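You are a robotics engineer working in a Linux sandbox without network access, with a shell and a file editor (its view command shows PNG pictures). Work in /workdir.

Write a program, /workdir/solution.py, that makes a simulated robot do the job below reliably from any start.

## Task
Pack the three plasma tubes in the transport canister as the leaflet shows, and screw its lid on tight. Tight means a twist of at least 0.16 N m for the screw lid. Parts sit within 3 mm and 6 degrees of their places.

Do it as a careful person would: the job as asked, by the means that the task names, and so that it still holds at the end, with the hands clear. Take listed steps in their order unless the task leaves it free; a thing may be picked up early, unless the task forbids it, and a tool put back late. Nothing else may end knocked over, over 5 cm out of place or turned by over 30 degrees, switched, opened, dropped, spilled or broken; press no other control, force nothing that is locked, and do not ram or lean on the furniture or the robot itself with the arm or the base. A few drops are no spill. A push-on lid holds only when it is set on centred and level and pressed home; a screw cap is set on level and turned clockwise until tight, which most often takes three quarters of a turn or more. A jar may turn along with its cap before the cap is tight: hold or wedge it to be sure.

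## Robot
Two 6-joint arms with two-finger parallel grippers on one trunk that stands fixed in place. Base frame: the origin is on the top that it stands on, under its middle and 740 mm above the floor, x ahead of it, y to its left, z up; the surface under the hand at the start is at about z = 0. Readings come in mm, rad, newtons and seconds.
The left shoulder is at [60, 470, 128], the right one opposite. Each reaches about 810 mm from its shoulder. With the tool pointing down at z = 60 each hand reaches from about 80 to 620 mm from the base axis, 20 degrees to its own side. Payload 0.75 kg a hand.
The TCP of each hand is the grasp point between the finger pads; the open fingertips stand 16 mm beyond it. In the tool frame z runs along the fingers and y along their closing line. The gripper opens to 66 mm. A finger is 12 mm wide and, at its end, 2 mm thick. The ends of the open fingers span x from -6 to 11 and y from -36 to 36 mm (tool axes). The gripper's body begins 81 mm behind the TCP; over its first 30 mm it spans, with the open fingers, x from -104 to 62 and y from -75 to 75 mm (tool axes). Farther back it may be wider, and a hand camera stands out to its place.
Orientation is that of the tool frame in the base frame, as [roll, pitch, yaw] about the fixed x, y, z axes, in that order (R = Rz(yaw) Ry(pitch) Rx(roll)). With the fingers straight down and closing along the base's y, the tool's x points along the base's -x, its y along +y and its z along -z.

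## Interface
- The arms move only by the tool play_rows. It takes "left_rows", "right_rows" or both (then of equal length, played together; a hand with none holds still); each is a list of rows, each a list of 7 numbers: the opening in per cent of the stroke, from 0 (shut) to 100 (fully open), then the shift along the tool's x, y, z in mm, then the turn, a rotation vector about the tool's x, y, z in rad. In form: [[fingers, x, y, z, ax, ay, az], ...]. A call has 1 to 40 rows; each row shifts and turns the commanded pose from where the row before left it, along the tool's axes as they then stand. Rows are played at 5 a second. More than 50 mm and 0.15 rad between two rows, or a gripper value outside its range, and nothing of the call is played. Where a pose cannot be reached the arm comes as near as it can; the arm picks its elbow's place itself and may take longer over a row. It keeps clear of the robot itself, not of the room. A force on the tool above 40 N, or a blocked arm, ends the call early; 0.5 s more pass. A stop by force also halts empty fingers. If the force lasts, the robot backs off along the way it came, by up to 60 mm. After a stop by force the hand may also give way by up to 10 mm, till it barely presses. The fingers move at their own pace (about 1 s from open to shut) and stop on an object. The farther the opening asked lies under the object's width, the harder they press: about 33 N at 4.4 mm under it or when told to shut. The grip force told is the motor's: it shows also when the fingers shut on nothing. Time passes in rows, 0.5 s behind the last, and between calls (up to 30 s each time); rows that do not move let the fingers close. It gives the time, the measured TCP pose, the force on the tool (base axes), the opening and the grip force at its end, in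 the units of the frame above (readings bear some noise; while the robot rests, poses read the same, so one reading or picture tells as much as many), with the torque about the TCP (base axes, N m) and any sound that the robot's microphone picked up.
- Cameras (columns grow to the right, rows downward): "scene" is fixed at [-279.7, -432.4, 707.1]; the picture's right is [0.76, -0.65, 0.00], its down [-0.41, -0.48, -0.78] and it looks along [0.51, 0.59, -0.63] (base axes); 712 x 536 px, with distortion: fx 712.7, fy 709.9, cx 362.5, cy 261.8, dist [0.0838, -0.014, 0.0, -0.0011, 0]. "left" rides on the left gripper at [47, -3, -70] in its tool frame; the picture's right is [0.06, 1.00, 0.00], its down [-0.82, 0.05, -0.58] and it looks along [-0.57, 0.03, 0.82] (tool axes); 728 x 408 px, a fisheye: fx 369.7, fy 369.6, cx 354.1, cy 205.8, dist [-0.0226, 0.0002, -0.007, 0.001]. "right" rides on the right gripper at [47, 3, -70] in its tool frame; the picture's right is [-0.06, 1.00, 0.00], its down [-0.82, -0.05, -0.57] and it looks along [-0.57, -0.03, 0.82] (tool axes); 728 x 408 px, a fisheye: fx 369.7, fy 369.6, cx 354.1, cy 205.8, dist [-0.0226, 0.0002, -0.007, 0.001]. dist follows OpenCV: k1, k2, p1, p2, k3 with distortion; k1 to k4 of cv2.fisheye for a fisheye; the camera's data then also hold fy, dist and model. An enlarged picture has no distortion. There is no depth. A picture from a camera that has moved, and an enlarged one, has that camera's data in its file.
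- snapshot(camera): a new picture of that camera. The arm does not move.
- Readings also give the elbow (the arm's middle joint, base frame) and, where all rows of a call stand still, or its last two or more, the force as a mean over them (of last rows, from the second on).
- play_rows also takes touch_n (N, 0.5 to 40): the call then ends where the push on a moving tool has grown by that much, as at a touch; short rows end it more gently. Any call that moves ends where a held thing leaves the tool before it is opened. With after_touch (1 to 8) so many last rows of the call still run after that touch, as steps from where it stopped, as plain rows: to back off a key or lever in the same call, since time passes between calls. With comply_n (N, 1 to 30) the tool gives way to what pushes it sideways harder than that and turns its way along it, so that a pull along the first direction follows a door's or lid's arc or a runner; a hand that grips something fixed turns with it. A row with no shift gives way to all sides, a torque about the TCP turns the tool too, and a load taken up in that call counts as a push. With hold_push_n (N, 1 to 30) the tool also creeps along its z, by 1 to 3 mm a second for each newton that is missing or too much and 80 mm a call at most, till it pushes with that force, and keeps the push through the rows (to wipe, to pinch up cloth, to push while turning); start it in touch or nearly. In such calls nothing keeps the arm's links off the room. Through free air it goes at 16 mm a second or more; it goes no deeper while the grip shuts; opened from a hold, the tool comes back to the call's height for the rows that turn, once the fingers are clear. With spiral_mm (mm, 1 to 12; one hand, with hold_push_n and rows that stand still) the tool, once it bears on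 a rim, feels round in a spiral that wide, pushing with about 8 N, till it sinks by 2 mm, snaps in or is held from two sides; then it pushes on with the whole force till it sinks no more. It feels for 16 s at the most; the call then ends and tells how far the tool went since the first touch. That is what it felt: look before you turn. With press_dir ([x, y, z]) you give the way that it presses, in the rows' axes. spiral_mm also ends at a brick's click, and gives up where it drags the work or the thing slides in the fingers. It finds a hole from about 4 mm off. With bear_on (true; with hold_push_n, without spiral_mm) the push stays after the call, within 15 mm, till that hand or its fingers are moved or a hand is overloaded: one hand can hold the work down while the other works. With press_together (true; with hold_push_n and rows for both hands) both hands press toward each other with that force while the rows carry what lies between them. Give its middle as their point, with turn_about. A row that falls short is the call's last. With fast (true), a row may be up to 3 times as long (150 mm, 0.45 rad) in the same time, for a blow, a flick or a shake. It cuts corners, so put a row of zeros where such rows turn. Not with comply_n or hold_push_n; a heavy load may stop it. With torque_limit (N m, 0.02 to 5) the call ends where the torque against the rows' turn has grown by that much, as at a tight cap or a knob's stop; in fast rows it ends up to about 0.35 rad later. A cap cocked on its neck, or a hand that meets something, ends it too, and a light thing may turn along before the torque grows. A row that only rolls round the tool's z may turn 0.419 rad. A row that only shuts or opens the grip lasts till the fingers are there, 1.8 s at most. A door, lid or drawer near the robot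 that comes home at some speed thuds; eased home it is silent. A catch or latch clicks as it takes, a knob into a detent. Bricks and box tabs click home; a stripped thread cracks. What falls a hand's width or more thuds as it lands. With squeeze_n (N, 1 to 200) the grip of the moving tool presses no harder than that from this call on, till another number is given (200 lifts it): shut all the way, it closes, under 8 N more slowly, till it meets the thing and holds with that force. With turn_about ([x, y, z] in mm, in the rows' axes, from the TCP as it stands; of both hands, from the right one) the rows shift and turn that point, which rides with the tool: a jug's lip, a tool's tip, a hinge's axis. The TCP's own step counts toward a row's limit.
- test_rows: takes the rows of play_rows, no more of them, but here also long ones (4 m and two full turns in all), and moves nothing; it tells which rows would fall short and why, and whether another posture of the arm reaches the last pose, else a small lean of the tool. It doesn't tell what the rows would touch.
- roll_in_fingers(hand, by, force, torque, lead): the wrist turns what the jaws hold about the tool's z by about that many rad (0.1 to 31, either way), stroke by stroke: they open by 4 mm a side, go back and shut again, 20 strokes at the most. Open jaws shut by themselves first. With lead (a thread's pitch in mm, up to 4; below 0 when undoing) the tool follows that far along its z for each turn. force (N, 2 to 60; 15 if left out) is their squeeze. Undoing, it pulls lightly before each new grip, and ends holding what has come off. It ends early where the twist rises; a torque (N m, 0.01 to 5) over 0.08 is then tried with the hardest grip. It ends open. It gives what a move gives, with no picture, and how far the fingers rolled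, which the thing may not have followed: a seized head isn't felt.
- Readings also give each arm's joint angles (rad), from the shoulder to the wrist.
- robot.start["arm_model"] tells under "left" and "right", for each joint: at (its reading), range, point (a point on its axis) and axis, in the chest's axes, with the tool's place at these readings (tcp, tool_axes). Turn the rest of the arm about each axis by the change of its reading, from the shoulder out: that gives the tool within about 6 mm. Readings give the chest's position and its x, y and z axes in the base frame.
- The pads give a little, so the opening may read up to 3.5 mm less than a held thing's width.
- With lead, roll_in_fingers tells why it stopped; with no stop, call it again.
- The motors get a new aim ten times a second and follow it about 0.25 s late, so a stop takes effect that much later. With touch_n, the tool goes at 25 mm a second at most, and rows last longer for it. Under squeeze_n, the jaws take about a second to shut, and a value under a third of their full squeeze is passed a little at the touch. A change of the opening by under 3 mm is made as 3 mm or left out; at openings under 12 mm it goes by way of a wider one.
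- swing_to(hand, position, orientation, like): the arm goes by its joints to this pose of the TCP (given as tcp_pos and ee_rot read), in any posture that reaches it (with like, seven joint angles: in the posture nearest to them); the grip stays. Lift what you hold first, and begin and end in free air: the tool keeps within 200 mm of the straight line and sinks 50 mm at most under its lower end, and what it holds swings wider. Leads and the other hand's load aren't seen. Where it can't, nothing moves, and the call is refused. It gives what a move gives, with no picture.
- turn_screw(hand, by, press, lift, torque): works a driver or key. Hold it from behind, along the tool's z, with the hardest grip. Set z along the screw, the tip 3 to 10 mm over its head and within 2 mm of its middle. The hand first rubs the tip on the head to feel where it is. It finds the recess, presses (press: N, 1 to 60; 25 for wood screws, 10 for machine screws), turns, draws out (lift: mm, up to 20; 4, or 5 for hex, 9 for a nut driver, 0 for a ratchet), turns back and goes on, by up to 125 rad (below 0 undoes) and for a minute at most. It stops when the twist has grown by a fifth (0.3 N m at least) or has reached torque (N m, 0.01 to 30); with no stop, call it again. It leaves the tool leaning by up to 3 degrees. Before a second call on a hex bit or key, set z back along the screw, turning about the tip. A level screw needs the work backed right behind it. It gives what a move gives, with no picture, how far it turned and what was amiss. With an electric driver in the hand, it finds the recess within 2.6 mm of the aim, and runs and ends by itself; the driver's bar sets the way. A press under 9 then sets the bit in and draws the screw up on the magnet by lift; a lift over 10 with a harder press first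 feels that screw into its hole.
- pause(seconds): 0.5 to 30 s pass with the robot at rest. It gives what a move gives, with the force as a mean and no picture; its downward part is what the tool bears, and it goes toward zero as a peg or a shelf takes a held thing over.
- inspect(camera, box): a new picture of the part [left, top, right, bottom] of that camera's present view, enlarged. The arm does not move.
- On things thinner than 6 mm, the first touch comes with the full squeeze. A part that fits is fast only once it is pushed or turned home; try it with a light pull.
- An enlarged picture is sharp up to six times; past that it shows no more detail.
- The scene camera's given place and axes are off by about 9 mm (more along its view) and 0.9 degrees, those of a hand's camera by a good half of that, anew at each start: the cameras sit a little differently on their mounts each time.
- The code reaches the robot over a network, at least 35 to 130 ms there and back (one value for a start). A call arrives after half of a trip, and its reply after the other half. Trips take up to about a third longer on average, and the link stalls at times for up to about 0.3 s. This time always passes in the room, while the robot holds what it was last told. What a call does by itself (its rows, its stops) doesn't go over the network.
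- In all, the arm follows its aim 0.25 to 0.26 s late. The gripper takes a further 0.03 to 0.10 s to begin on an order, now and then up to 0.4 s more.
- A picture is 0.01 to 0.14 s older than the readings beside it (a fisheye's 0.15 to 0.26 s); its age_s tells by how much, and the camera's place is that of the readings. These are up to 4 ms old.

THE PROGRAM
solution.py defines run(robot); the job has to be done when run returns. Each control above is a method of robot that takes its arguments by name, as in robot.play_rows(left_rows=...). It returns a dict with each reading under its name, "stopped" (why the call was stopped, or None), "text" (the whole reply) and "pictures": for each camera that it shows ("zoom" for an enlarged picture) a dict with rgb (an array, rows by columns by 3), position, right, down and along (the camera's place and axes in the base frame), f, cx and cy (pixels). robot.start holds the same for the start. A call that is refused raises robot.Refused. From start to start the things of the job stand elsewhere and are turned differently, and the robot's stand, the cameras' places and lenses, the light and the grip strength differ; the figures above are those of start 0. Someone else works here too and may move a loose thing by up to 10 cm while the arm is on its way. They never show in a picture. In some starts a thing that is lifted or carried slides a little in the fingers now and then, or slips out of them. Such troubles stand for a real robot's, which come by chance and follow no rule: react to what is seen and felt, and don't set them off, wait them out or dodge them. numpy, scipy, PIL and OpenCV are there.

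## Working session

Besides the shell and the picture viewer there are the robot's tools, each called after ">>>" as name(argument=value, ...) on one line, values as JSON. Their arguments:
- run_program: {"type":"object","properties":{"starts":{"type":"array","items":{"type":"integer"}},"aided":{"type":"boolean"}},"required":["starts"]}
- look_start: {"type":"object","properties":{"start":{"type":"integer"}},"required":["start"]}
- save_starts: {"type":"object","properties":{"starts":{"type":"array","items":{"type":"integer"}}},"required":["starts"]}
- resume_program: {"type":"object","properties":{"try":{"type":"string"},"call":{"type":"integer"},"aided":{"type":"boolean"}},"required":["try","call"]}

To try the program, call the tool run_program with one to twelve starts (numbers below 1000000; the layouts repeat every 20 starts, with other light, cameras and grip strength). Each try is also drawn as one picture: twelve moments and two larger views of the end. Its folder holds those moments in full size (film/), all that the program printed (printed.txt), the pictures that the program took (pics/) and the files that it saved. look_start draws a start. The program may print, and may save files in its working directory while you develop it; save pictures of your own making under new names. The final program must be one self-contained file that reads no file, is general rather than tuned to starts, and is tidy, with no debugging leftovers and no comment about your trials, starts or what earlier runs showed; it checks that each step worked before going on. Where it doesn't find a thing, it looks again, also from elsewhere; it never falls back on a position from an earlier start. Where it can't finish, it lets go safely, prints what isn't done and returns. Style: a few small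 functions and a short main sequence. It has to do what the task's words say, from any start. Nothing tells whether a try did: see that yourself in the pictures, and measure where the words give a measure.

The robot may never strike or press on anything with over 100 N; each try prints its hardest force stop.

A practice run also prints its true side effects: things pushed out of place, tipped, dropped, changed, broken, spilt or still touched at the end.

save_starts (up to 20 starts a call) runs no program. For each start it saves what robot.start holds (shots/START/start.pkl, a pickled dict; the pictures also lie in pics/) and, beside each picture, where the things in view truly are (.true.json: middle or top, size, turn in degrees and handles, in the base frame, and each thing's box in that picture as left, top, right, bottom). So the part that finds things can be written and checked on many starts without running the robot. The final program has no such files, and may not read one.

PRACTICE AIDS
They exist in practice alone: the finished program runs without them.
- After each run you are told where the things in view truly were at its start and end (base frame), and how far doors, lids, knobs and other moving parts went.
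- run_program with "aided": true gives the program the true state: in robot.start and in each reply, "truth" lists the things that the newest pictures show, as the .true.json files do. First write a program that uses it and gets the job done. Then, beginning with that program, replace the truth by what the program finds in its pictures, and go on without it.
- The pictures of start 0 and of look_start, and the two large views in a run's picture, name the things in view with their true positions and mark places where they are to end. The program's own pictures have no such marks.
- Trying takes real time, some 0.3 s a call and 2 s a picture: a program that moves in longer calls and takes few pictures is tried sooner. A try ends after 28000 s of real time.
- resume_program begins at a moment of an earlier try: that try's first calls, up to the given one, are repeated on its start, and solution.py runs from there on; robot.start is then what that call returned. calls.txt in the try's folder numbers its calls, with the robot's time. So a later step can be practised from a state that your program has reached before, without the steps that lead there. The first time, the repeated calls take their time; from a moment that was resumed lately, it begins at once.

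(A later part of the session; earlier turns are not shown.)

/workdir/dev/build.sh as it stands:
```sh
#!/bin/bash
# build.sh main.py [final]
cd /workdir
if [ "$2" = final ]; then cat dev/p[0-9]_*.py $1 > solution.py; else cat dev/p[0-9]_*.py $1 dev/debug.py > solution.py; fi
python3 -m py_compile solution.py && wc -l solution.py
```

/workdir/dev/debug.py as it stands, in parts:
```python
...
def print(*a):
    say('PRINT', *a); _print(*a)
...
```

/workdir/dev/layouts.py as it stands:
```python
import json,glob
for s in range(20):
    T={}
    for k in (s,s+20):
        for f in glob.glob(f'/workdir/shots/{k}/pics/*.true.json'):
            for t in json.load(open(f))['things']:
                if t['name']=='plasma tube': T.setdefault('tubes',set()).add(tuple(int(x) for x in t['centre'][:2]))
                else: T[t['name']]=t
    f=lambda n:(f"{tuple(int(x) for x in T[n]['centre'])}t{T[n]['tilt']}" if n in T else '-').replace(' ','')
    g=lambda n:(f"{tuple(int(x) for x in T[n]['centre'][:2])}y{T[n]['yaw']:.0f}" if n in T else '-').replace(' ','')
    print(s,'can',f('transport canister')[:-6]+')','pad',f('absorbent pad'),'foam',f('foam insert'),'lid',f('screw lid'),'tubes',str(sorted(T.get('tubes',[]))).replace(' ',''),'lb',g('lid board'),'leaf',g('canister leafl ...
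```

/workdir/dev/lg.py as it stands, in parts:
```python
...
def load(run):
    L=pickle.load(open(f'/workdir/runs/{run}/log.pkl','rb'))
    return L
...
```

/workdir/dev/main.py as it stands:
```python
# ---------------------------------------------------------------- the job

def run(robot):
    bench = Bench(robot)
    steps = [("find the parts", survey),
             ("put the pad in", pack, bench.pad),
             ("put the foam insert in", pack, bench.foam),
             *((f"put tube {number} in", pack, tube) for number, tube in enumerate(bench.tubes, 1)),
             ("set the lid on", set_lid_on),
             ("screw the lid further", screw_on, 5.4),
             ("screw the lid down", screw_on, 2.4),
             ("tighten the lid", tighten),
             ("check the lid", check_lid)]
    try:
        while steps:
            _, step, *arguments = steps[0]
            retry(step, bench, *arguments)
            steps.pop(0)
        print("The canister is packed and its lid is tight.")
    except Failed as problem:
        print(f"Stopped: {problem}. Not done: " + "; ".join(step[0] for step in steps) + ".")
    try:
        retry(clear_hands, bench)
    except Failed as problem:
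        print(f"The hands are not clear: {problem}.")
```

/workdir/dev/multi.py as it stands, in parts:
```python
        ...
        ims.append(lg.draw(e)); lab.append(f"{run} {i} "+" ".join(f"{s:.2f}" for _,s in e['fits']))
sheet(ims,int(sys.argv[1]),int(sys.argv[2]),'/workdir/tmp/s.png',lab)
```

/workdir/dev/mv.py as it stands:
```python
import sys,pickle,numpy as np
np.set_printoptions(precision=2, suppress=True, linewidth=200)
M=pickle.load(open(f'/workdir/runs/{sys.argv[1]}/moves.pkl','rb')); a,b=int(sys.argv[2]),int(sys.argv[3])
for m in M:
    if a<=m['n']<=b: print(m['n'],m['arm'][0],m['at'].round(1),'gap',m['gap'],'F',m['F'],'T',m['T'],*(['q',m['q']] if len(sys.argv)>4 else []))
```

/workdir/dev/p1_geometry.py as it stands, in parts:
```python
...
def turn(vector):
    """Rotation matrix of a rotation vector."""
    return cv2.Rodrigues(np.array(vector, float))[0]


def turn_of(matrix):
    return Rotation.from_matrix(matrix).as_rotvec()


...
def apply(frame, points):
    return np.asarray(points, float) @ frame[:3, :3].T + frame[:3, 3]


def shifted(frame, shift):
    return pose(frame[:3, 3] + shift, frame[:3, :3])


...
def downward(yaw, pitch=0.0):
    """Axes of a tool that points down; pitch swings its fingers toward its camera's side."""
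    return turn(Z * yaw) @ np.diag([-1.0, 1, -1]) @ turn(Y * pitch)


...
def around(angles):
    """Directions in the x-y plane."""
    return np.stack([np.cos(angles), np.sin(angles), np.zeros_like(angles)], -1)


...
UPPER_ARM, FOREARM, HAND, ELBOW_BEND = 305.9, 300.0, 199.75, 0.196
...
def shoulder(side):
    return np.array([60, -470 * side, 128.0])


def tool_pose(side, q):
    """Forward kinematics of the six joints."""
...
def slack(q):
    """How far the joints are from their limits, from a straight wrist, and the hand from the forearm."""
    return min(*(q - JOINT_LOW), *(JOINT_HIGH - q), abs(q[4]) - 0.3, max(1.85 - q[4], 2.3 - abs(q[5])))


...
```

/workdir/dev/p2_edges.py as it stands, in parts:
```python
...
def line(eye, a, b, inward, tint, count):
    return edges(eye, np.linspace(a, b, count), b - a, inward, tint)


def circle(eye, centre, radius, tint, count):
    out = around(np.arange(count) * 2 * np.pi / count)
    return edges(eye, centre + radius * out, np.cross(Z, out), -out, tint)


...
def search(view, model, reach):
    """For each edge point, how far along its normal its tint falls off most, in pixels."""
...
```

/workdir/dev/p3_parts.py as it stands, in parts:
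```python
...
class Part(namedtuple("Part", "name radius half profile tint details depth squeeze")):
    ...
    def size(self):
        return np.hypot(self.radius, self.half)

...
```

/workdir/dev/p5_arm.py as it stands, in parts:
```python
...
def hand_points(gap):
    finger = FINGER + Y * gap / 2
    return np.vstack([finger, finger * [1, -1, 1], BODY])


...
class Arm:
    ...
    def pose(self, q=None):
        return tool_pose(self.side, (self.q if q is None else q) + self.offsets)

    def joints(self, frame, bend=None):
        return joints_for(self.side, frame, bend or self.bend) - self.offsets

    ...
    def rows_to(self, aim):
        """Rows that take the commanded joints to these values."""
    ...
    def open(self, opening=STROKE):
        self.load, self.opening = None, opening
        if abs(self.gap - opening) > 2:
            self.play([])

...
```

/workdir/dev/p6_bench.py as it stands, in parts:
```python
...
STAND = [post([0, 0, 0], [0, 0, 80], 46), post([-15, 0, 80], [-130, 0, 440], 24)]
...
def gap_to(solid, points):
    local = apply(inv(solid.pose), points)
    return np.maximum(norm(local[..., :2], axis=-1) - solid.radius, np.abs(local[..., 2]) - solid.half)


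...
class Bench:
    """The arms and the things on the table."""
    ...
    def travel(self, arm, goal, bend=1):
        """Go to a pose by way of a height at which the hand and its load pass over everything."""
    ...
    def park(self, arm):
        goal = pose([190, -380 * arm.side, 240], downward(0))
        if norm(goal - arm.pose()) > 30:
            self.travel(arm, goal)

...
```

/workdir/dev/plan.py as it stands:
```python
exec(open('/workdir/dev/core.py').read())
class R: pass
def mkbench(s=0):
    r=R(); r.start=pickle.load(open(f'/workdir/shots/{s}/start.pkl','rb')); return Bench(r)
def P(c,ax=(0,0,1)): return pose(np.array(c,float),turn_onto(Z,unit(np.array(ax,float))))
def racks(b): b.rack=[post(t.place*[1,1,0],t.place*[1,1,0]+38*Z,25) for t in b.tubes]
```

```bash
cd /workdir; python3 dev/mv.py 029_start44 76 104 q | cut -c1-250; python3 dev/layouts.py | cut -c1-260
```

```text
76 l [  8.9 305.6 150.1] gap 59.1 F [-3.3, -7.0, 2.1] T [0.11, 0.01, 0.02] q [ 2.25 -0.72  2.46 -0.32  1.29  0.96]
77 l [ 12.  305.7  66.4] gap 59.1 F [-1.2, 0.8, 6.1] T [0.14, -0.19, 0.09] q [ 2.23 -0.59  2.69 -0.38  0.95  1.08]
79 l [ 10.9 306.2 141. ] gap 59.1 F [-0.8, -4.4, -7.5] T [-0.23, 0.13, -0.07] q [ 2.24 -0.72  2.49 -0.33  1.27  0.97]
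80 l [ 30.4 307.2 142.3] gap 59.1 F [-3.7, -6.0, 5.4] T [0.25, -0.1, 0.02] q [ 1.79 -0.92  2.57 -0.03  1.11 -0.63]
81 l [ 33.7 306.   68.6] gap 59.1 F [1.6, 4.6, 7.1] T [0.3, -0.11, -0.07] q [ 1.75 -0.82  2.79 -0.01  0.79 -0.66]
83 l [ 33.3 305.9  67.7] gap 59.1 F [2.5, 3.9, 7.6] T [0.32, 0.01, 0.02] q [ 1.75 -0.81  2.79 -0.01  0.79 -0.65]
84 l [ 35.2 310.3  69.9] gap 58.5 F [-5.9, -12.6, -3.6] T [-0.18, 0.03, 0.35] q [ 1.74 -0.84  2.79 -0.    0.82 -0.66]
85 l [ 35.3 310.3  70. ] gap 58.5 F [-4.4, -11.9, -4.1] T [-0.17, -0.03, 0.31] q [ 1.74 -0.84  2.79 -0.    0.82 -0.66]
86 l [ 35.5 310.7  70.3] gap 58.5 F [-6.2, -12.3, -5.2] T [-0.16, 0.01, 0.39] q [ 1.74 -0.85  2.79 -0.    0.82 -0.66]
87 l [ 35.5 310.7  70.4] gap 58.5 F [-5.4, -11.8, -4.2] T [-0.18, -0.01, 0.37] q [ 1.74 -0.85  2.79 -0.    0.82 -0.66]
88 l [ 36.9 313.   70. ] gap 0.0 F [-2.5, -6.5, 1.1] T [0.1, -0.04, -0.02] q [ 1.73 -0.85  2.79 -0.    0.83 -0.69]
89 l [ 38.  309.7  71.8] gap 57.9 F [1.8, -11.1, 0.2] T [0.2, 0.13, 0.03] q [ 1.72 -0.85  2.79 -0.    0.82 -0.7 ]
90 l [ 53.7 335.5 155.3] gap 59.4 F [-2.9, -5.0, -5.5] T [-0.26, -0.08, 0.06] q [ 1.6  -1.15  2.61  0.02  1.22 -0.77]
91 l [ 51.9 320.7 192. ] gap 59.4 F [3.2, 7.1, -2.0] T [0.3, 0.04, -0.05] q [ 1.6  -1.01  2.44  0.02  1.31 -0.81]
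92 l [ 50.9 332.3 104.7] gap 59.4 F [2.4, 4.3, 5.7] T [0.28, 0.04, -0.04] q [ 1.65 -1.04  2.73 -0.    1.08 -0.8 ]
94 l [ 53.8 335.5 104.9] gap 59.1 F [2.3, 6.9, 6.4] T [0.26, 0.04, -0.01] q [ 1.66 -1.05  2.73 -0.03  1.1  -0.79]
95 l [ 63.1 350.5 112.9] gap 59.4 F [1.9, 8.5, 5.3] T [0.29, -0.07, 0.0] q [ 1.6  -1.13  2.72 -0.03  1.2  -0.87]
96 l [ 66.6 358.6 112.9] gap 59.4 F [-2.1, 7.2, 3.7] T [0.31, -0.08, 0.06] q [ 1.58 -1.17  2.72 -0.03  1.24 -0.92]
97 l [ 70.1 367.7 112.8] gap 59.4 F [1.6, 8.3, 3.8] T [0.27, 0.05, -0.01] q [ 1.58 -1.21  2.73 -0.05  1.29 -0.93]
98 l [ 91.6 389.4 124.5] gap 59.4 F [4.0, -3.7, 6.9] T [0.25, 0.17, -0.04] q [ 1.17 -1.28  2.69  0.01  1.4  -1.37]
99 l [ 91.8 389.5 124. ] gap 0.0 F [-0.7, -1.6, 2.5] T [0.18, 0.02, 0.04] q [ 1.18 -1.28  2.69  0.01  1.4  -1.36]
100 l [ 91.6 389.1 124.1] gap 59.4 F [-1.7, 1.3, 1.7] T [0.21, 0.06, 0.0] q [ 1.15 -1.28  2.69  0.02  1.4  -1.4 ]
101 l [166.6 445.8 252.9] gap 59.4 F [-4.9, -2.0, -8.4] T [0.21, -0.15, 0.11] q [-0.7  -1.01  2.25  0.47  1.83 -3.06]
103 l [165.9 444.5 253. ] gap 66.0 F [-3.9, 0.9, -1.4] T [-0.14, 0.18, -0.19] q [-0.68 -1.01  2.25  0.47  1.83 -3.04]
0 can (179,17) pad (112,249,18)t0 foam (262,267,25)t0 lid (245,-232,30)t180 tubes [(110,179),(150,178),(190,177)] lb (142,-187)y-99 leaf (429,-20)y-111
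1 can (171,-18) pad (112,268,18)t0 foam (234,326,25)t0 lid (130,-248,41)t4 tubes [(105,199),(145,195),(185,192)] lb (126,-206)y-117 leaf (383,17)y-93
2 can (101,-89) pad (43,230,18)t0 foam (175,271,30)t16 lid (131,-206,34)t10 tubes [(88,131),(88,132),(128,134),(168,136)] lb (51,-278)y-78 leaf (355,-152)y-84
3 can (117,-16) pad (20,264,18)t0 foam (203,276,30)t16 lid (160,-145,38)t21 tubes [(63,170),(103,170),(143,170)] lb - leaf (399,15)y-106
4 can (138,3) pad (25,285,15)t19 foam (229,280,25)t0 lid (57,-234,41)t8 tubes [(40,155),(80,149),(119,143)] lb (51,-180)y-56 leaf (368,79)y-90
5 can (112,-29) pad (55,135,15)t21 foam (173,279,25)t0 lid (78,-293,37)t17 tubes [(112,108),(151,104),(191,100)] lb (29,-246)y-81 leaf (380,60)y-91
6 can (126,-59) pad (21,148,18)t0 foam (176,287,30)t14 lid (93,-288,37)t16 tubes [(75,129),(76,129),(114,138),(153,148)] lb (146,-245)y-94 leaf (390,-60)y-102
7 can (150,-119) pad (67,121,18)t0 foam (247,203,25)t0 lid (94,-244,35)t12 tubes [(108,73),(148,72),(188,70)] lb (161,-302)y-96 leaf (413,-137)y-104
8 can (162,31) pad (141,259,17)t27 foam (274,290,25)t0 lid (167,-134,30)t90 tubes [(64,152),(103,144),(142,136)] lb (146,-223)y-95 leaf (452,-41)y-77
9 can (193,-27) pad (131,274,16)t25 foam (206,262,32)t23 lid (97,-212,35)t12 tubes [(55,168),(94,159),(133,149)] lb (180,-197)y-118 leaf (411,51)y-80
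10 can (184,5) pad (77,278,18)t0 foam (258,293,25)t0 lid (173,-202,36)t13 tubes [(113,170),(153,170),(193,170)] lb (98,-176)y-75 leaf (401,-26)y-96
11 can (88,46) pad (3,279,18)t0 foam (189,349,30)t14 lid (66,-110,41)t4 tubes [(50,220),(90,220),(130,220)] lb - leaf (355,-45)y-84
12 can (202,-77) pad (63,179,18)t0 foam (255,224,25)t0 lid (171,-190,42)t4 tubes [(110,120),(150,120),(190,119)] lb (186,-225)y-108 leaf (447,-103)y-85
13 can (170,76) pad (165,334,17)t28 foam (242,364,30)t16 lid (142,-159,38)t19 tubes [(163,212),(202,220),(241,227)] lb (203,-122)y-70 leaf -
14 can (146,59) pad (33,186,17)t27 foam (168,372,25)t0 lid (54,-89,37)t16 tubes [(87,193),(127,197),(167,201)] lb - leaf -
15 can (143,-28) pad (67,139,15)t21 foam (229,290,32)t21 lid (247,-176,30)t90 tubes [(128,165),(168,164),(208,162)] lb (151,-171)y-88 leaf (438,-18)y-80
16 can (140,2) pad (85,229,18)t0 foam (269,235,25)t0 lid (89,-220,41)t0 tubes [(95,160),(135,165),(174,171)] lb (114,-198)y-76 leaf (383,-36)y-96
17 can (207,-105) pad (120,122,18)t0 foam (212,204,30)t16 lid (100,-273,37)t16 tubes [(132,53),(172,60),(211,67)] lb (176,-276)y-104 leaf (387,-147)y-87
18 can (146,54) pad (106,338,17)t30 foam (208,324,30)t14 lid (103,-133,41)t6 tubes [(63,220),(103,220),(143,220)] lb - leaf -
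19 can (134,26) pad (7,259,16)t25 foam (200,306,25)t0 lid (49,-191,35)t11 tubes [(63,170),(103,170),(143,170)] lb - leaf (370,83)y-95
```

```bash
cd /workdir; cat dev/core.py; cat > tmp/t44.py <<'E'
exec(open('/workdir/dev/plan.py').read())
import pickle
M=pickle.load(open('/workdir/runs/029_start44/moves.pkl','rb'))
for m in M:
    if 76<=m['n']<=101:
        f=tool_pose(-1,m['q']); pts=apply(f,hand_points(m['gap']))
        a=tool_pose(-1,m['aim'])
        print(m['n'], m['q'].round(2), 'aim',m['aim'].round(2), a[:3,3].round(), [round(gap_to(s,pts).min()) for s in STAND], f[:3,0].round(2))
E
python3 tmp/t44.py; grep -n "test_rows" -r dev/*.py tmp/*.py old* 2>/dev/null | head; sed -n 84,92p runs/029_start44/calls.txt | cut -c1-300
```

```text
# dev: load the library parts into one namespace
import glob,pickle,sys
sys.path.insert(0,'/workdir/dev')
for f in sorted(glob.glob('/workdir/dev/p[0-9]_*.py')):
    exec(compile(open(f).read(),f,'exec'),globals())
import lg
np.set_printoptions(precision=2, suppress=True, linewidth=200)
def view_of(e,side=None):
    v=View(lg.pic(e),e['tool']@e['mount'])
    for s in (1,-1): v.hide(apply(e['tool'],finger_hull(e['gap'],s)))
    return v
def tr(e,name): return [t for t in e['truth'] if t['name']==name]
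def show(v,models,gain=True):
    im=v.rgb[:,:,::-1].copy()
    if gain: im*=np.clip(170/np.percentile(im,90),1,3)
    im=np.clip(im,0,255).astype(np.uint8)
    for m,c in zip(models,[(0,255,0),(0,0,255),(255,0,0),(255,255,0),(0,255,255)]*9):
        for u,w in v.project(m.points if hasattr(m,'points') else m):
            if abs(u)<5000 and abs(w)<5000: cv2.circle(im,(int(u*8),int(w*8)),10,c,-1,cv2.LINE_AA,3)
    return im
76 [ 2.25 -0.72  2.46 -0.32  1.29  0.96] aim [ 2.23 -0.73  2.45 -0.3   1.29  0.93] [  3. 302. 157.] [192, 212, 111, 38, 596, 635] [-0.18  0.93 -0.31]
77 [ 2.23 -0.59  2.69 -0.38  0.95  1.08] aim [ 2.21 -0.58  2.68 -0.36  0.94  1.06] [  4. 301.  70.] [180, 205, 46, 30, 594, 633] [-0.19  0.93 -0.31]
79 [ 2.24 -0.72  2.49 -0.33  1.27  0.97] aim [ 2.21 -0.73  2.47 -0.3   1.26  0.94] [  4. 300. 151.] [185, 212, 102, 34, 596, 635] [-0.19  0.93 -0.31]
80 [ 1.79 -0.92  2.57 -0.03  1.11 -0.63] aim [ 1.76 -0.92  2.57  0.    1.11 -0.66] [ 27. 302. 150.] [217, 241, 101, 22, 627, 666] [ 0.74  0.61 -0.28]
81 [ 1.75 -0.82  2.79 -0.01  0.79 -0.66] aim [ 1.75 -0.8   2.79  0.    0.78 -0.66] [ 28. 301.  70.] [213, 236, 39, 14, 624, 663] [ 0.74  0.61 -0.29]
83 [ 1.75 -0.81  2.79 -0.01  0.79 -0.65] aim [ 1.82 -0.62  2.8  -0.05  0.61 -0.56] [ 18. 287.  46.] [213, 235, 40, 15, 624, 663] [ 0.74  0.61 -0.29]
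84 [ 1.74 -0.84  2.79 -0.    0.82 -0.66] aim [ 1.84 -0.6   2.81 -0.07  0.59 -0.54] [ 17. 288.  42.] [216, 239, 39, 11, 628, 667] [ 0.73  0.62 -0.29]
85 [ 1.74 -0.84  2.79 -0.    0.82 -0.66] aim [ 1.86 -0.58  2.82 -0.08  0.57 -0.52] [ 15. 289.  37.] [216, 239, 39, 11, 628, 667] [ 0.73  0.62 -0.29]
86 [ 1.74 -0.85  2.79 -0.    0.82 -0.66] aim [ 1.88 -0.56  2.83 -0.1   0.55 -0.5 ] [ 14. 291.  33.] [216, 239, 39, 11, 629, 668] [ 0.73  0.62 -0.29]
87 [ 1.74 -0.85  2.79 -0.    0.82 -0.66] aim [ 1.89 -0.45  2.86 -0.13  0.42 -0.48] [ 11. 289.  12.] [216, 239, 39, 11, 629, 668] [ 0.73  0.62 -0.29]
88 [ 1.73 -0.85  2.79 -0.    0.83 -0.69] aim [ 1.89 -0.45  2.86 -0.13  0.42 -0.48] [ 11. 289.  12.] [219, 242, 47, 7, 630, 669] [ 0.75  0.61 -0.27]
89 [ 1.72 -0.85  2.79 -0.    0.82 -0.7 ] aim [ 1.89 -0.45  2.86 -0.13  0.42 -0.48] [ 11. 289.  12.] [218, 240, 39, 8, 628, 667] [ 0.74  0.61 -0.28]
90 [ 1.6  -1.15  2.61  0.02  1.22 -0.77] aim [ 1.89 -0.95  2.74 -0.13  0.92 -0.48] [ 27. 305. 103.] [252, 283, 112, 4, 666, 705] [ 0.71  0.62 -0.34]
91 [ 1.6  -1.01  2.44  0.02  1.31 -0.81] aim [ 1.84 -0.82  2.57 -0.07  1.04 -0.6 ] [ 24. 289. 135.] [238, 265, 149, 31, 644, 683] [ 0.74  0.6  -0.29]
92 [ 1.65 -1.04  2.73 -0.    1.08 -0.8 ] aim [ 1.86 -0.69  2.83 -0.1   0.69 -0.58] [ 25. 305.  45.] [241, 267, 62, -13, 651, 690] [ 0.76  0.59 -0.25]
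94 [ 1.66 -1.05  2.73 -0.03  1.1  -0.79] aim [ 1.93 -0.51  2.86 -0.16  0.5  -0.46] [ 12. 300.  17.] [245, 270, 62, -17, 653, 692] [ 0.78  0.59 -0.23]
95 [ 1.6  -1.13  2.72 -0.03  1.2  -0.87] aim [ 1.95 -0.49  2.88 -0.18  0.48 -0.45] [ 12. 305.  10.] [259, 286, 70, -18, 668, 707] [ 0.79  0.58 -0.2 ]
96 [ 1.58 -1.17  2.72 -0.03  1.24 -0.92] aim [ 1.97 -0.47  2.9  -0.2   0.46 -0.43] [ 12. 312.   3.] [268, 294, 70, -25, 674, 713] [ 0.8   0.57 -0.18]
97 [ 1.58 -1.21  2.73 -0.05  1.29 -0.93] aim [ 1.99 -0.45  2.92 -0.21  0.44 -0.41] [ 12. 317.  -3.] [276, 303, 70, -31, 682, 721] [ 0.82  0.56 -0.15]
98 [ 1.17 -1.28  2.69  0.01  1.4  -1.37] aim [ 2.   -0.34  2.89 -0.24  0.31 -0.38] [ -2. 299.  -9.] [296, 325, 82, -34, 701, 740] [ 0.83  0.55 -0.07]
99 [ 1.18 -1.28  2.69  0.01  1.4  -1.36] aim [ 2.   -0.34  2.89 -0.24  0.31 -0.38] [ -2. 299.  -9.] [296, 325, 90, -14, 701, 740] [ 0.83  0.55 -0.07]
100 [ 1.15 -1.28  2.69  0.02  1.4  -1.4 ] aim [ 2.   -0.34  2.89 -0.24  0.31 -0.38] [ -2. 299.  -9.] [297, 325, 81, -34, 701, 740] [ 0.83  0.55 -0.08]
101 [-0.7  -1.01  2.25  0.47  1.83 -3.06] aim [ 1.21 -1.3   2.69 -0.03  1.39 -1.36] [ 99. 386. 134.] [358, 405, 206, 53, 764, 803] [0.79 0.61 0.06]
84 185.6 s play_rows
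85 186.4 s play_rows
86 187.2 s play_rows
87 187.9 s play_rows
88 192.9 s play_rows
89 195.5 s play_rows
90 197.5 s play_rows
91 200.2 s play_rows
92 202.7 s play_rows
```

```bash
cd /workdir; cat > dev/exp_reach.py <<'E'
def run(robot):
    import pickle
    bench = Bench(robot); arm = bench.left
    bench.travel(arm, pose([130, 250, 200], downward(-1.0)))
    rng = np.random.default_rng(0); out = []
    while len(out) < 900:
        r, h = rng.uniform(130, 290), rng.uniform(-2.2, -0.3)
        p = shoulder(-1) * [1, 1, 0] + [r * np.cos(h), r * np.sin(h), rng.uniform(15, 110)]
        d = rng.uniform(-np.pi, np.pi); t = rng.uniform(0, 0.9)
        axes = turn(t * around(np.array(d))) @ downward(rng.uniform(-np.pi, np.pi))
        q = arm.joints(pose(p, axes), 1)
        if slack(q) < 0: continue
        frames = [tool_pose(-1, x) for x in np.linspace(arm.aim, q, 25)]
        steps = [inv(a) @ b for a, b in zip(frames, frames[1:])]
        rows = [[100, *map(float, s[:3, 3]), *map(float, turn_of(s[:3, :3]))] for s in steps]
        try: text = robot.test_rows(left_rows=rows)['text']
        except robot.Refused as e: text = 'REF ' + str(e)
        out.append((arm.aim.copy(), q, text))
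        if len(out) < 4: print(text[:600])
    pickle.dump(out, open('reach.pkl', 'wb'))
E
dev/build.sh dev/exp_reach.py final
```

```text
1512 solution.py
```

>>> run_program(starts=[44], aided=true)

```text
start 44: the program ran to its end; ended at 60 s after 901 calls; force stops 0; side effects: none; picture: runs/030_start44/film.png
truly, at the start (base frame, mm): transport canister middle [138.0, 3.0, 31.0], turned -81.0 degrees; absorbent pad middle [25.0, 285.0, 15.0], turned -113.0 degrees; foam insert middle [229.0, 280.0, 25.0], turned -86.0 degrees; plasma tube middle [40.0, 155.0, 51.0], turned -98.0 degrees; plasma tube middle [80.0, 149.0, 51.0], turned -98.0 degrees; plasma tube middle [119.0, 143.0, 51.0], turned -98.0 degrees; screw lid middle [57.0, -234.0, 41.0], turned -101.0 degrees; canister leaflet middle [368.0, 79.0, 133.0], turned -90.0 degrees; tube board middle [80.0, 189.0, 19.0], turned -98.0 degrees; lid board middle [51.0, -180.0, 7.0], turned -56.0 degrees
truly, at the end (base frame, mm): transport canister middle [138.0, 3.0, 31.0], turned -81.0 degrees; absorbent pad middle [25.0, 285.0, 15.0], turned -113.0 degrees; foam insert middle [229.0, 280.0, 25.0], turned -86.0 degrees; plasma tube middle [40.0, 155.0, 51.0], turned -98.0 degrees; plasma tube middle [80.0, 149.0, 51.0], turned -98.0 degrees; plasma tube middle [119.0, 143.0, 51.0], turned -98.0 degrees; screw lid middle [57.0, -234.0, 41.0], turned -101.0 degrees; canister leaflet middle [368.0, 79.0, 133.0], turned -90.0 degrees; tube board middle [80.0, 189.0, 19.0], turned -98.0 degrees; lid board middle [51.0, -180.0, 7.0], turned -56.0 degrees
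every row is in reach
left hand would fall short: row 18, 19, 20, 21, 22, 23, 24 (row 18: the arm would meet the robot's body; short by 3.0 mm and 0.087 rad; no clear posture reaches the last pose from here; it does with the tool turned by [0.471, 0.122, 0.175] rad about the base axes)
every row is in reach
```

```bash
cd /workdir; cat > tmp/reach.py <<'E'
exec(open('/workdir/dev/plan.py').read())
import pickle,re,collections
D=pickle.load(open('/workdir/runs/030_start44/reach.pkl','rb'))
why=collections.Counter(); S=[]
for a,q,t in D:
    path=np.linspace(a,q,25)
    if 'every row' in t: S.append((q,0,'')); S+= [(path[i],0,'') for i in (18,21)]; continue
    m=re.search(r'\(row (\d+): ([^;]*);',t)
    if not m: why[t[:80]]+=1; continue
    i=int(m.group(1)); why[m.group(2)]+=1
    S.append((path[i],1,m.group(2))); S.append((path[i-1],0,''))
print(why)
pickle.dump(S,open('/workdir/tmp/S.pkl','wb'))
import matplotlib; matplotlib.use('Agg'); import matplotlib.pyplot as plt
fig,ax=plt.subplots(2,2,figsize=(15,11)); ax=ax.ravel()
for q,b,w in S:
    f=tool_pose(-1,q); pts=apply(f,hand_points(66)); g=gap_to(STAND[3],pts).min()
    c='g' if not b else 'r' if 'body' in w else 'b'
    wr=f[:3,3]-HAND*f[:3,2]-shoulder(-1)
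    ax[0].plot(q[2],g,c+'.',ms=3); ax[1].plot(q[1],q[2],c+'.',ms=3); ax[2].plot(np.hypot(*wr[:2]),wr[2],c+'.',ms=3); ax[3].plot(q[4],q[5],c+'.',ms=3)
plt.tight_layout(); plt.savefig('/workdir/tmp/s.png',dpi=80)
E
python3 tmp/reach.py
```

```text
Counter({"the arm would meet the robot's body": 125})Traceback (most recent call last):
  File "/workdir/tmp/reach.py", line 14, in <module>
    import matplotlib; matplotlib.use('Agg'); import matplotlib.pyplot as plt
    ^^^^^^^^^^^^^^^^^
ModuleNotFoundError: No module named 'matplotlib'
```

```bash
cd /workdir; cat > dev/plot.py <<'E'
import numpy as np, cv2
def scatter(panels, path='/workdir/tmp/s.png', size=(640,460), cols=2):
    ims=[]
    for title,pts in panels:
        im=np.full((size[1],size[0],3),255,np.uint8); P=np.array([p[:2] for p in pts],float)
        lo,hi=P.min(0),P.max(0); hi=hi+1e-9
        tr=lambda p:(int(50+(p[0]-lo[0])/(hi[0]-lo[0])*(size[0]-60)),int(size[1]-25-(p[1]-lo[1])/(hi[1]-lo[1])*(size[1]-50)))
        for t in np.linspace(0,1,7):
            v=lo+t*(hi-lo); u,w=tr(v); cv2.line(im,(u,20),(u,size[1]-25),(225,)*3); cv2.line(im,(50,w),(size[0],w),(225,)*3)
            cv2.putText(im,f'{v[0]:.3g}',(u-15,size[1]-8),0,0.4,(0,0,0)); cv2.putText(im,f'{v[1]:.3g}',(2,w+4),0,0.4,(0,0,0))
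        for p in pts: cv2.circle(im,tr(p),2,{'g':(0,170,0),'r':(0,0,255),'b':(255,0,0)}[p[2]],-1)
        cv2.putText(im,title,(60,14),0,0.5,(0,0,0)); ims.append(im)
    while len(ims)%cols: ims.append(ims[0]*0+255)
    cv2.imwrite(path,np.vstack([np.hstack(ims[i:i+cols]) for i in range(0,len(ims),cols)]))
E
cat > tmp/reach2.py <<'E'
exec(open('/workdir/dev/plan.py').read())
import pickle; from plot import scatter
S=pickle.load(open('/workdir/tmp/S.pkl','rb')); A=[[],[],[],[]]
for q,b,w in sorted(S,key=lambda s:s[1]):
    f=tool_pose(-1,q); pts=apply(f,hand_points(66)); g=gap_to(STAND[3],pts).min()
    c='g' if not b else 'r'
    wr=f[:3,3]-HAND*f[:3,2]-shoulder(-1)
    A[0].append((q[2],g,c)); A[1].append((q[1],q[2],c)); A[2].append((np.hypot(*wr[:2]),wr[2],c)); A[3].append((q[4],q[5],c))
scatter(list(zip(['q2 gap','q1 q2','wrist r z','q4 q5'],A)))
E
python3 tmp/reach2.py
```

```text
(no output)
```

View /workdir/tmp/s.png

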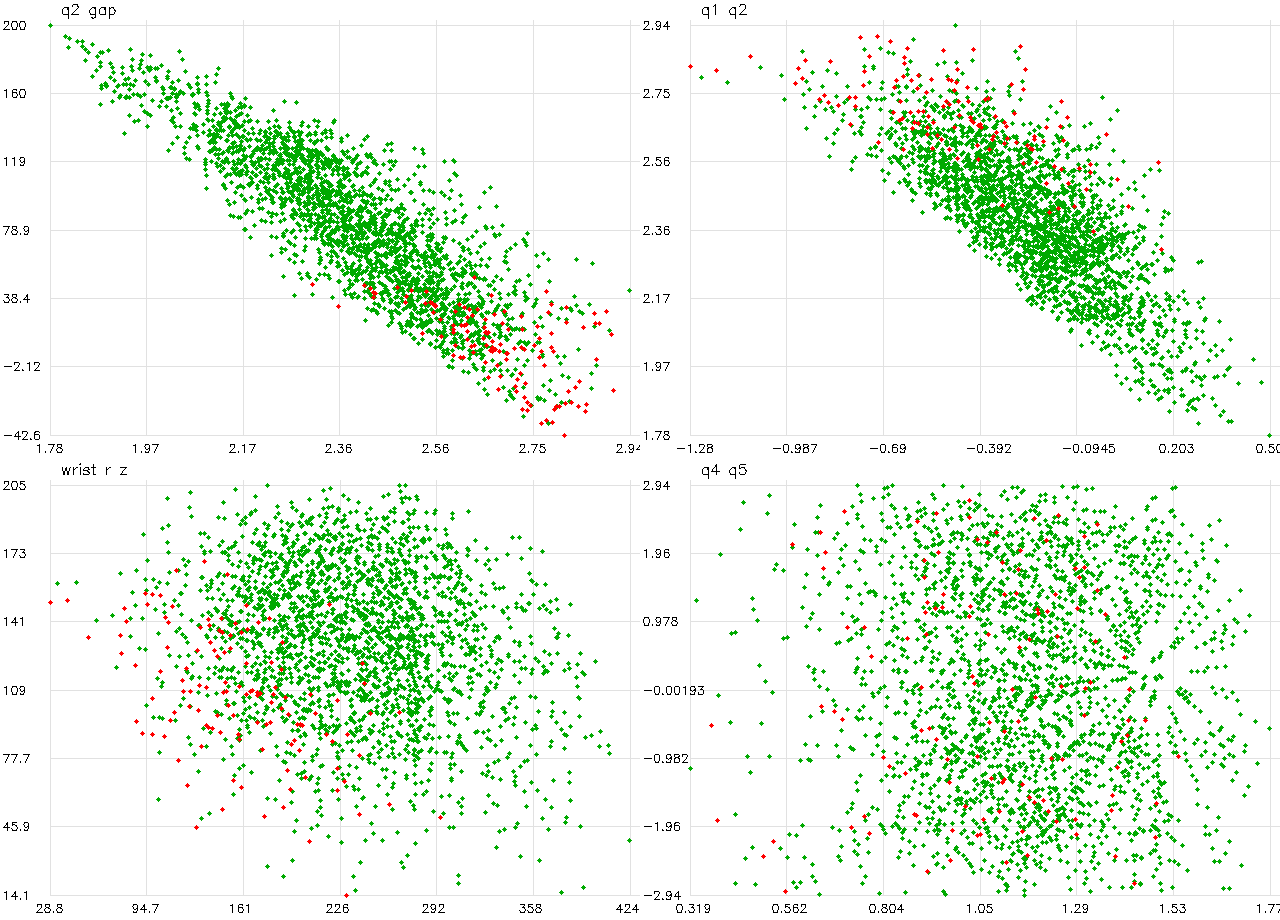

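```bash
cd /workdir; cat > tmp/reach3.py <<'E'
exec(open('/workdir/dev/plan.py').read())
import pickle; from plot import scatter
S=pickle.load(open('/workdir/tmp/S.pkl','rb')); A=[[],[],[],[]]
H=hand_points(66)
for q,b,w in sorted(S,key=lambda s:s[1]):
    f=tool_pose(-1,q); pts=apply(f,H); g=gap_to(STAND[3],pts); i=np.argmin(g)
    if g[i]>60: continue
    c='g' if not b else 'r'
    p=pts[i]-shoulder(-1)*[1,1,0]
    A[0].append((np.hypot(*p[:2]),p[2],c)); A[1].append((p[0],p[1],c)); A[2].append((np.degrees(np.arctan2(H[i][1],H[i][0]))+np.random.rand()*5,g[i],c)); A[3].append((H[i][2]+np.random.rand()*3,g[i],c))
scatter(list(zip(['nearest r z','nearest x y','tool dir, gap','tool z, gap'],A)))
E
python3 tmp/reach3.py
```

```text
(no output)
```

View /workdir/tmp/s.png

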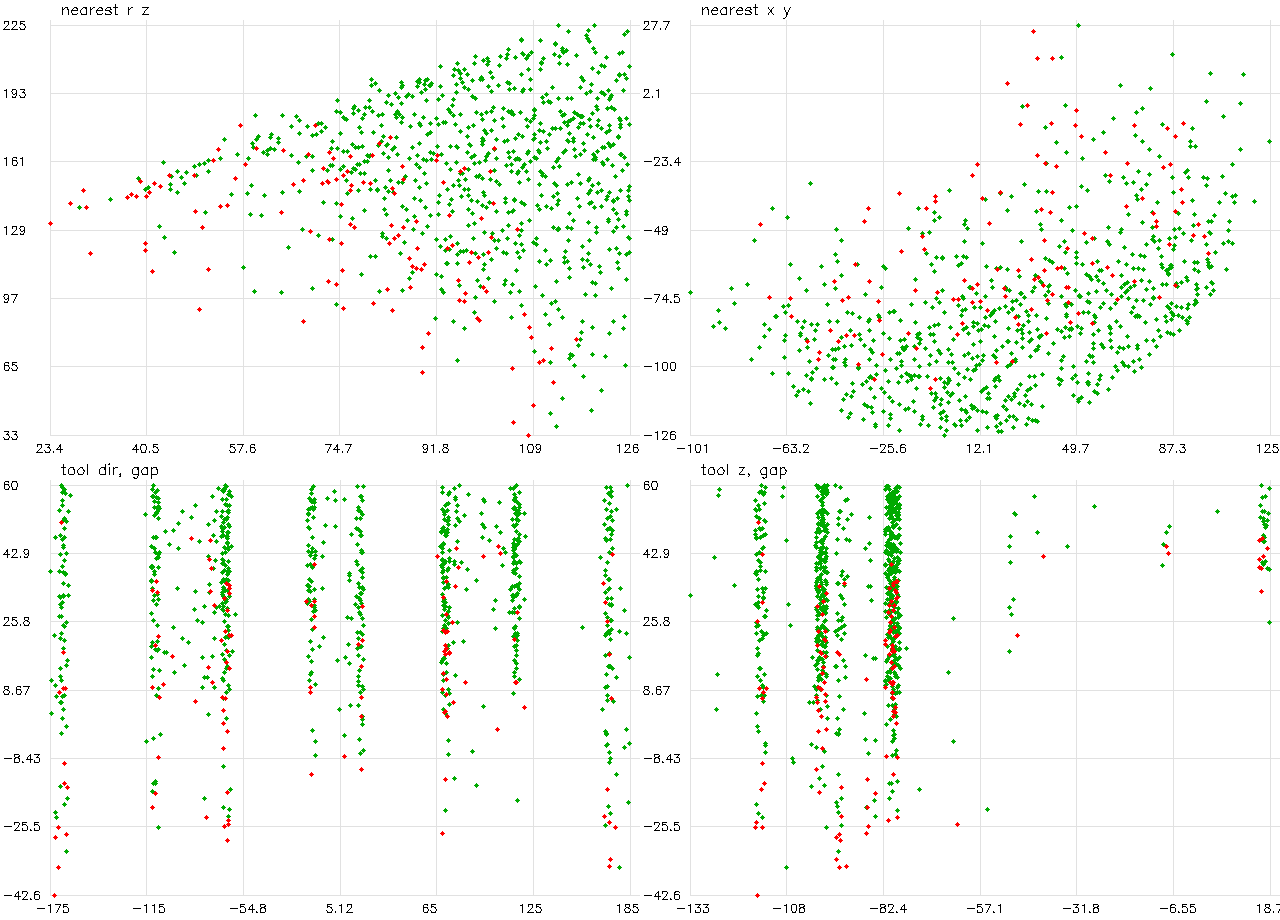

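```bash
cd /workdir; cat > tmp/reach4.py <<'E'
exec(open('/workdir/dev/plan.py').read())
import pickle; from plot import scatter
S=pickle.load(open('/workdir/tmp/S.pkl','rb'))
H=hand_points(66)[::3]
P=[];B=[]
for q,b,w in S:
    f=tool_pose(-1,q); pts=apply(f,H)-shoulder(-1)*[1,1,0]
    if np.hypot(pts[:,0],pts[:,1]).min()<170: P.append(pts); B.append(b)
P=np.array(P);B=np.array(B)>0; print(P.shape,B.sum())
res=[]
for cx in (-20,-10,0,10,20):
  for cy in (-10,0,10):
    r=np.hypot(P[...,0]-cx,P[...,1]-cy)
    for R in (0,30,60,90):
      for Hh in range(0,160,15):
        g=np.hypot(np.maximum(r-R,0),np.maximum(P[...,2]-Hh,0)).min(1)
        t=np.percentile(g[B],97); res.append(((g[~B]<t).sum(),cx,cy,R,Hh,t,g[B].max()))
for x in sorted(res)[:12]: print(x)
for hx in (30,50,70,90):
  for hy in (30,50,70,90):
    for Hh in range(0,160,15):
        g=norm(np.maximum(np.abs(P)-[hx,hy,Hh],0),axis=-1).min(1)
        t=np.percentile(g[B],97); res.append(((g[~B]<t).sum(),'box',hx,hy,Hh,t,g[B].max()))
for x in sorted([r for r in res if r[1]=='box'])[:5]: print(x)
E
python3 tmp/reach4.py
```

```text
(1725, 513, 3) 125
(np.int64(168), 0, 0, 0, 30, np.float64(125.42798943173224), np.float64(129.99619070026165))
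(np.int64(168), 0, 10, 0, 15, np.float64(139.75017133980987), np.float64(144.6994677186176))
(np.int64(168), 0, 10, 0, 30, np.float64(132.72405467932683), np.float64(138.24826477186565))
(np.int64(169), -10, 10, 0, 0, np.float64(149.9358658255011), np.float64(156.77735960133458))
(np.int64(169), -10, 10, 0, 15, np.float64(142.07288151362116), np.float64(149.1361409826329))
(np.int64(174), -10, 10, 30, 45, np.float64(102.70351922781781), np.float64(109.2182779555112))
(np.int64(174), 0, 10, 60, 60, np.float64(68.37752884844882), np.float64(78.71310439984822))
(np.int64(175), 0, 10, 30, 45, np.float64(100.93183729094375), np.float64(104.72400505413678))
(np.int64(176), 0, 0, 0, 15, np.float64(133.46670352459412), np.float64(137.0640782005016))
(np.int64(177), 0, 0, 30, 60, np.float64(86.97162288813267), np.float64(91.2052794147128))
(np.int64(178), -10, 10, 0, 30, np.float64(135.4314991616914), np.float64(142.6675737889214))
(np.int64(179), 0, 10, 0, 45, np.float64(127.48808937995378), np.float64(132.10824297041725))
(np.int64(173), 'box', 30, 30, 60, np.float64(80.90853891920368), np.float64(85.9293027995195))
(np.int64(174), 'box', 50, 50, 75, np.float64(54.636878502884194), np.float64(68.51678253784257))
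(np.int64(179), 'box', 30, 30, 45, np.float64(88.34831721630293), np.float64(100.91107844922632))
(np.int64(184), 'box', 30, 30, 75, np.float64(76.06827043158708), np.float64(78.42079880832816))
(np.int64(186), 'box', 30, 30, 30, np.float64(96.21411989202959), np.float64(108.88961764316734))
```

```bash
cd /workdir; cat > dev/exp_reach.py <<'E'
def run(robot):
    import pickle
    bench = Bench(robot); arm = bench.left
    bench.park(bench.right)
    bench.travel(arm, pose([150, 150, 220], downward(-1.0)))
    rng = np.random.default_rng(0); out = []
    while len(out) < 900:
        p = np.array([rng.uniform(-20, 260), rng.uniform(-130, 330), rng.uniform(15, 200)])
        if len(out) % 2: p[:2] = rng.uniform(0, 120), rng.uniform(-120, 160)
        d = rng.uniform(-np.pi, np.pi); t = rng.uniform(0, 1.1)
        axes = turn(t * around(np.array(d))) @ downward(rng.uniform(-np.pi, np.pi))
        q = arm.joints(pose(p, axes), 1)
        if slack(q) < 0: continue
        frames = [tool_pose(-1, x) for x in np.linspace(arm.aim, q, 25)]
        steps = [inv(a) @ b for a, b in zip(frames, frames[1:])]
        rows = [[100, *map(float, s[:3, 3]), *map(float, turn_of(s[:3, :3]))] for s in steps]
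        try: text = robot.test_rows(left_rows=rows)['text']
        except robot.Refused as e: text = 'REF ' + str(e)
        out.append((arm.aim.copy(), q, text))
    pickle.dump(out, open('reach.pkl', 'wb'))
    q = np.array([1.75, -0.82, 2.79, -0.01, 0.79, -0.66])
    bench.travel(arm, shifted(tool_pose(-1, q), 80 * Z))
    for goal in shifted(tool_pose(-1, q), -30 * Z), shifted(tool_pose(-1, q), 80 * Z):
        rows = arm.rows_to(arm.joints(goal))
        r = robot.play_rows(left_rows=[[100, *map(float, x)] for x in [*rows, *np.zeros((4, 6))]])
        print(r['text'][:1500]); print([k for k in r], r['stopped'], goal[:3, 3])
E
dev/build.sh dev/exp_reach.py final
```

```text
1518 solution.py
```

>>> run_program(starts=[44], aided=true)

```text
start 44: the program ran to its end; ended at 77 s after 905 calls; force stops 0; side effects: none; picture: runs/031_start44/film.png
truly, at the start (base frame, mm): transport canister middle [138.0, 3.0, 31.0], turned -81.0 degrees; absorbent pad middle [25.0, 285.0, 15.0], turned -113.0 degrees; foam insert middle [229.0, 280.0, 25.0], turned -86.0 degrees; plasma tube middle [40.0, 155.0, 51.0], turned -98.0 degrees; plasma tube middle [80.0, 149.0, 51.0], turned -98.0 degrees; plasma tube middle [119.0, 143.0, 51.0], turned -98.0 degrees; screw lid middle [57.0, -234.0, 41.0], turned -101.0 degrees; canister leaflet middle [368.0, 79.0, 133.0], turned -90.0 degrees; tube board middle [80.0, 189.0, 19.0], turned -98.0 degrees; lid board middle [51.0, -180.0, 7.0], turned -56.0 degrees
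truly, at the end (base frame, mm): transport canister middle [138.0, 3.0, 31.0], turned -81.0 degrees; absorbent pad middle [25.0, 285.0, 15.0], turned -113.0 degrees; foam insert middle [229.0, 280.0, 25.0], turned -86.0 degrees; plasma tube middle [40.0, 155.0, 51.0], turned -98.0 degrees; plasma tube middle [80.0, 149.0, 51.0], turned -98.0 degrees; plasma tube middle [119.0, 143.0, 51.0], turned -98.0 degrees; screw lid middle [57.0, -234.0, 41.0], turned -101.0 degrees; tube board middle [80.0, 189.0, 19.0], turned -98.0 degrees; lid board middle [51.0, -180.0, 7.0], turned -56.0 degrees; canister leaflet middle [368.0, 79.0, 133.0], turned -90.0 degrees
[93.3, 635.9, 382.0]
left hand out of reach, approached as far as the arm can: row 3 (row 3: the arm would meet the robot's body; short by 27.0 mm and 0.0 rad)
right_tcp_pos: [185.8, -383.5, 242.0]
right_ee_rot: [3.107, 0.019, -3.14]
right_ft_force: [0.2, 0.6, -0.5]
right_wrist_torque: [0.03, -0.02, -0.04]
right_finger_gap: 66.0
right_grasp_force: 0.1
right_joint angles: [0.578, -0.71, 0.0, 2.122, 0.019, 1.695, 0.578]
right_elbow: [-65.9, -552.1, 394.0]
left joints allow a turn about the tool's z of: [0.0, -1.396]
chest position: [0.0, -0.1, 128.0]
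chest axes: [[1.0, 0.0, 0.0], [0.0, 1.0, 0.0], [0.0, 0.0, 1.0]]
['stopped', 'text', 'time_s', 'left_tcp_pos', 'left_ee_rot', 'left_ft_force', 'left_wrist_torque', 'left_finger_gap', 'left_grasp_force', 'left_joint angles', 'left_elbow', 'left hand out of reach, approached as far as the arm can', 'right_tcp_pos', 'right_ee_rot', 'right_ft_force', 'right_wrist_torque', 'right_finger_gap', 'right_grasp_force', 'right_joint angles', 'right_elbow', "left joints allow a turn about the tool's z of", 'chest position', 'chest axes', 'truth', 'pictures'] None [ 30.72581091 300.43497053  44.27106232]
time_s: 76.5
left_tcp_pos: [30.7, 296.6, 174.4]
left_ee_rot: [2.883, 0.272, 0.679]
left_ft_force: [2.0, -3.9, -5.7]
left_mean force: [1.06, -3.72, -5.6]
left_wrist_torque: [-0.29, 0.01, -0.06]
left_finger_gap: 66.0
left_grasp_force: 0.0
left_joint angles: [1.775, -0.895, 0.0, 2.471, -0.035, 1.194, -0.646]
left_elbow: [100.1, 663.0, 361.8]
right_tcp_pos: [185.8, -383.5, 242.1]
right_ee_rot: [3.107, 0.019, -3.14]
right_ft_force: [1.1, 1.0, -0.6]
right_mean force: [0.85, 0.74, 0.05]
right_wrist_torque: [0.0, -0.01, 0.0]
right_finger_gap: 66.0
right_grasp_force: 0.0
right_joint angles: [0.578, -0.71, 0.0, 2.122, 0.019, 1.695, 0.578]
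right_elbow: [-65.9, -552.1, 394.0]
left joints allow a turn about the tool's z of: [2.443, -3.665]
chest position: [0.0, -0.1, 128.0]
chest axes: [[1.0, 0.0, 0.0], [0.0, 1.0, 0.0], [0.0, 0.0, 1.0]]
['stopped', 'text', 'time_s', 'left_tcp_pos', 'left_ee_rot', 'left_ft_force', 'left_mean force', 'left_wrist_torque', 'left_finger_gap', 'left_grasp_force', 'left_joint angles', 'left_elbow', 'right_tcp_pos', 'right_ee_rot', 'right_ft_force', 'right_mean force', 'right_wrist_torque', 'right_finger_gap', 'right_grasp_force', 'right_joint angles', 'right_elbow', "left joints allow a turn about the tool's z of", 'chest position', 'chest axes', 'truth', 'pictures'] None [ 30.72581091 300.43497053 154.27106232]
```

```bash
cd /workdir; cat > tmp/reach5.py <<'E'
exec(open('/workdir/dev/plan.py').read())
import pickle,re,collections
D=pickle.load(open('/workdir/runs/031_start44/reach.pkl','rb'))
why=collections.Counter(); S=[]
for a,q,t in D:
    path=np.linspace(a,q,25)
    if 'every row' in t: S.append((q,0,'')); continue
    m=re.search(r'\(row (\d+): ([^;]*);',t)
    if not m: why[t[:80]]+=1; continue
    i=int(m.group(1)); why[m.group(2)]+=1
    S.append((path[i],1,m.group(2))); 
print(why)
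H=hand_points(66)
rows=[]
for q,b,w in S:
    pts=apply(tool_pose(-1,q),H); g=[gap_to(s,pts).min() for s in STAND[:2]]; sp=norm(pts-[60,470,30],axis=1).min()
    rows.append((b,g[0],g[1],sp,slack(q),w[:30],q))
for r in sorted([r for r in rows if r[0]],key=lambda r:-min(r[1:3]))[:25]: print(np.round(r[1:5],1),r[5],r[6])
print('ok with', sorted(round(min(r[1:3])) for r in rows if not r[0])[:60])
E
python3 tmp/reach5.py
```

```text
Counter({"the arm would meet the robot's body": 208})
[199.  224.5 119.6   0.3] the arm would meet the robot's [ 1.8  -0.62  2.65 -0.02  1.04  1.14]
[189.6 209.5 118.8   0.4] the arm would meet the robot's [ 2.46  0.16  2.52 -0.71  1.33 -1.55]
[181.6 203.4  97.9   0.1] the arm would meet the robot's [ 2.27 -0.39  2.81 -1.1   0.57 -1.44]
[168.8 194.  119.7   0.3] the arm would meet the robot's [ 1.49 -0.17  2.65  0.51  0.94  0.64]
[165.6 196.1 114.9   0.3] the arm would meet the robot's [ 1.8  -0.42  2.66  0.18  0.95  0.62]
[ 46.6  28.8 339.9   0.2] the arm would meet the robot's [ 1.81  0.42  1.56 -0.69  1.94  1.48]
[ 33.5  22.4 485.1   0.5] the arm would meet the robot's [ 1.73  0.68  1.06 -0.78  1.51  0.33]
[ 34.2  20.1 398.1   0.4] the arm would meet the robot's [ 1.73  0.49  1.42 -0.86  1.46 -2.22]
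[ 53.9  19.5 515.6   0.1] the arm would meet the robot's [ 1.74  0.8   0.63 -0.36  1.66 -1.72]
[ 16.7  27.9 474.6   0.4] the arm would meet the robot's [ 1.7   0.72  1.03 -0.61  1.58  0.61]
[ 75.7  16.5 462.9   0.7] the arm would meet the robot's [ 1.77  0.42  1.35 -0.89  1.42 -0.01]
[ 19.8  12.4 442.    0.4] the arm would meet the robot's [ 1.47  0.68  1.17  0.18  1.4  -1.97]
[ 12.1  13.4 484.6   0.3] the arm would meet the robot's [ 1.67  0.88  0.83 -0.34  1.56  1.16]
[ 66.8  11.9 413.1   0.6] the arm would meet the robot's [ 1.6   0.45  1.39 -0.53  1.51 -1.29]
[ 41.1  11.5 492.5   0.4] the arm would meet the robot's [ 1.55  0.74  0.89  0.02  1.49 -2.26]
[ 66.2  11.5 405.3   0.5] the arm would meet the robot's [1.46 0.27 1.6  0.77 0.86 2.44]
[ 87.2  11.  473.    0.5] the arm would meet the robot's [ 1.61  0.49  1.07 -0.35  1.55 -1.68]
[ 36.7  10.3 384.2   0.6] the arm would meet the robot's [ 1.74  0.41  1.6  -0.99  1.52 -0.47]
[ 90.4  10.3 369.4   0.7] the arm would meet the robot's [1.39 0.03 1.94 1.21 1.05 1.32]
[ 32.1  10.1 463.4   0.3] the arm would meet the robot's [ 1.53  0.71  1.01 -0.09  1.59 -2.23]
[  9.5  10.9 462.1   0.3] the arm would meet the robot's [ 1.39  0.79  0.96  0.56  1.76 -1.08]
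[ 17.    9.1 397.4   0.8] the arm would meet the robot's [ 1.29  0.34  1.68  0.95  1.26 -0.05]
[ 72.4   9.  398.6   0.9] the arm would meet the robot's [ 1.64  0.24  1.62 -0.55  1.22 -1.05]
[ 43.1   9.  375.6   0.8] the arm would meet the robot's [ 1.54  0.35  1.6  -0.24  1.32 -1.36]
[ 62.2   8.9 418.8   0.6] the arm would meet the robot's [ 1.58  0.16  1.62 -0.17  0.93 -1.15]
ok with [-10, -9, -8, -6, -4, -4, -3, -2, -2, -1, 0, 0, 0, 0, 1, 1, 1, 1, 1, 2, 3, 3, 3, 3, 3, 3, 3, 4, 5, 5, 5, 6, 6, 6, 6, 6, 6, 7, 7, 7, 7, 7, 7, 8, 8, 8, 8, 9, 10, 10, 10, 10, 10, 11, 11, 11, 11, 12, 13, 13]
```

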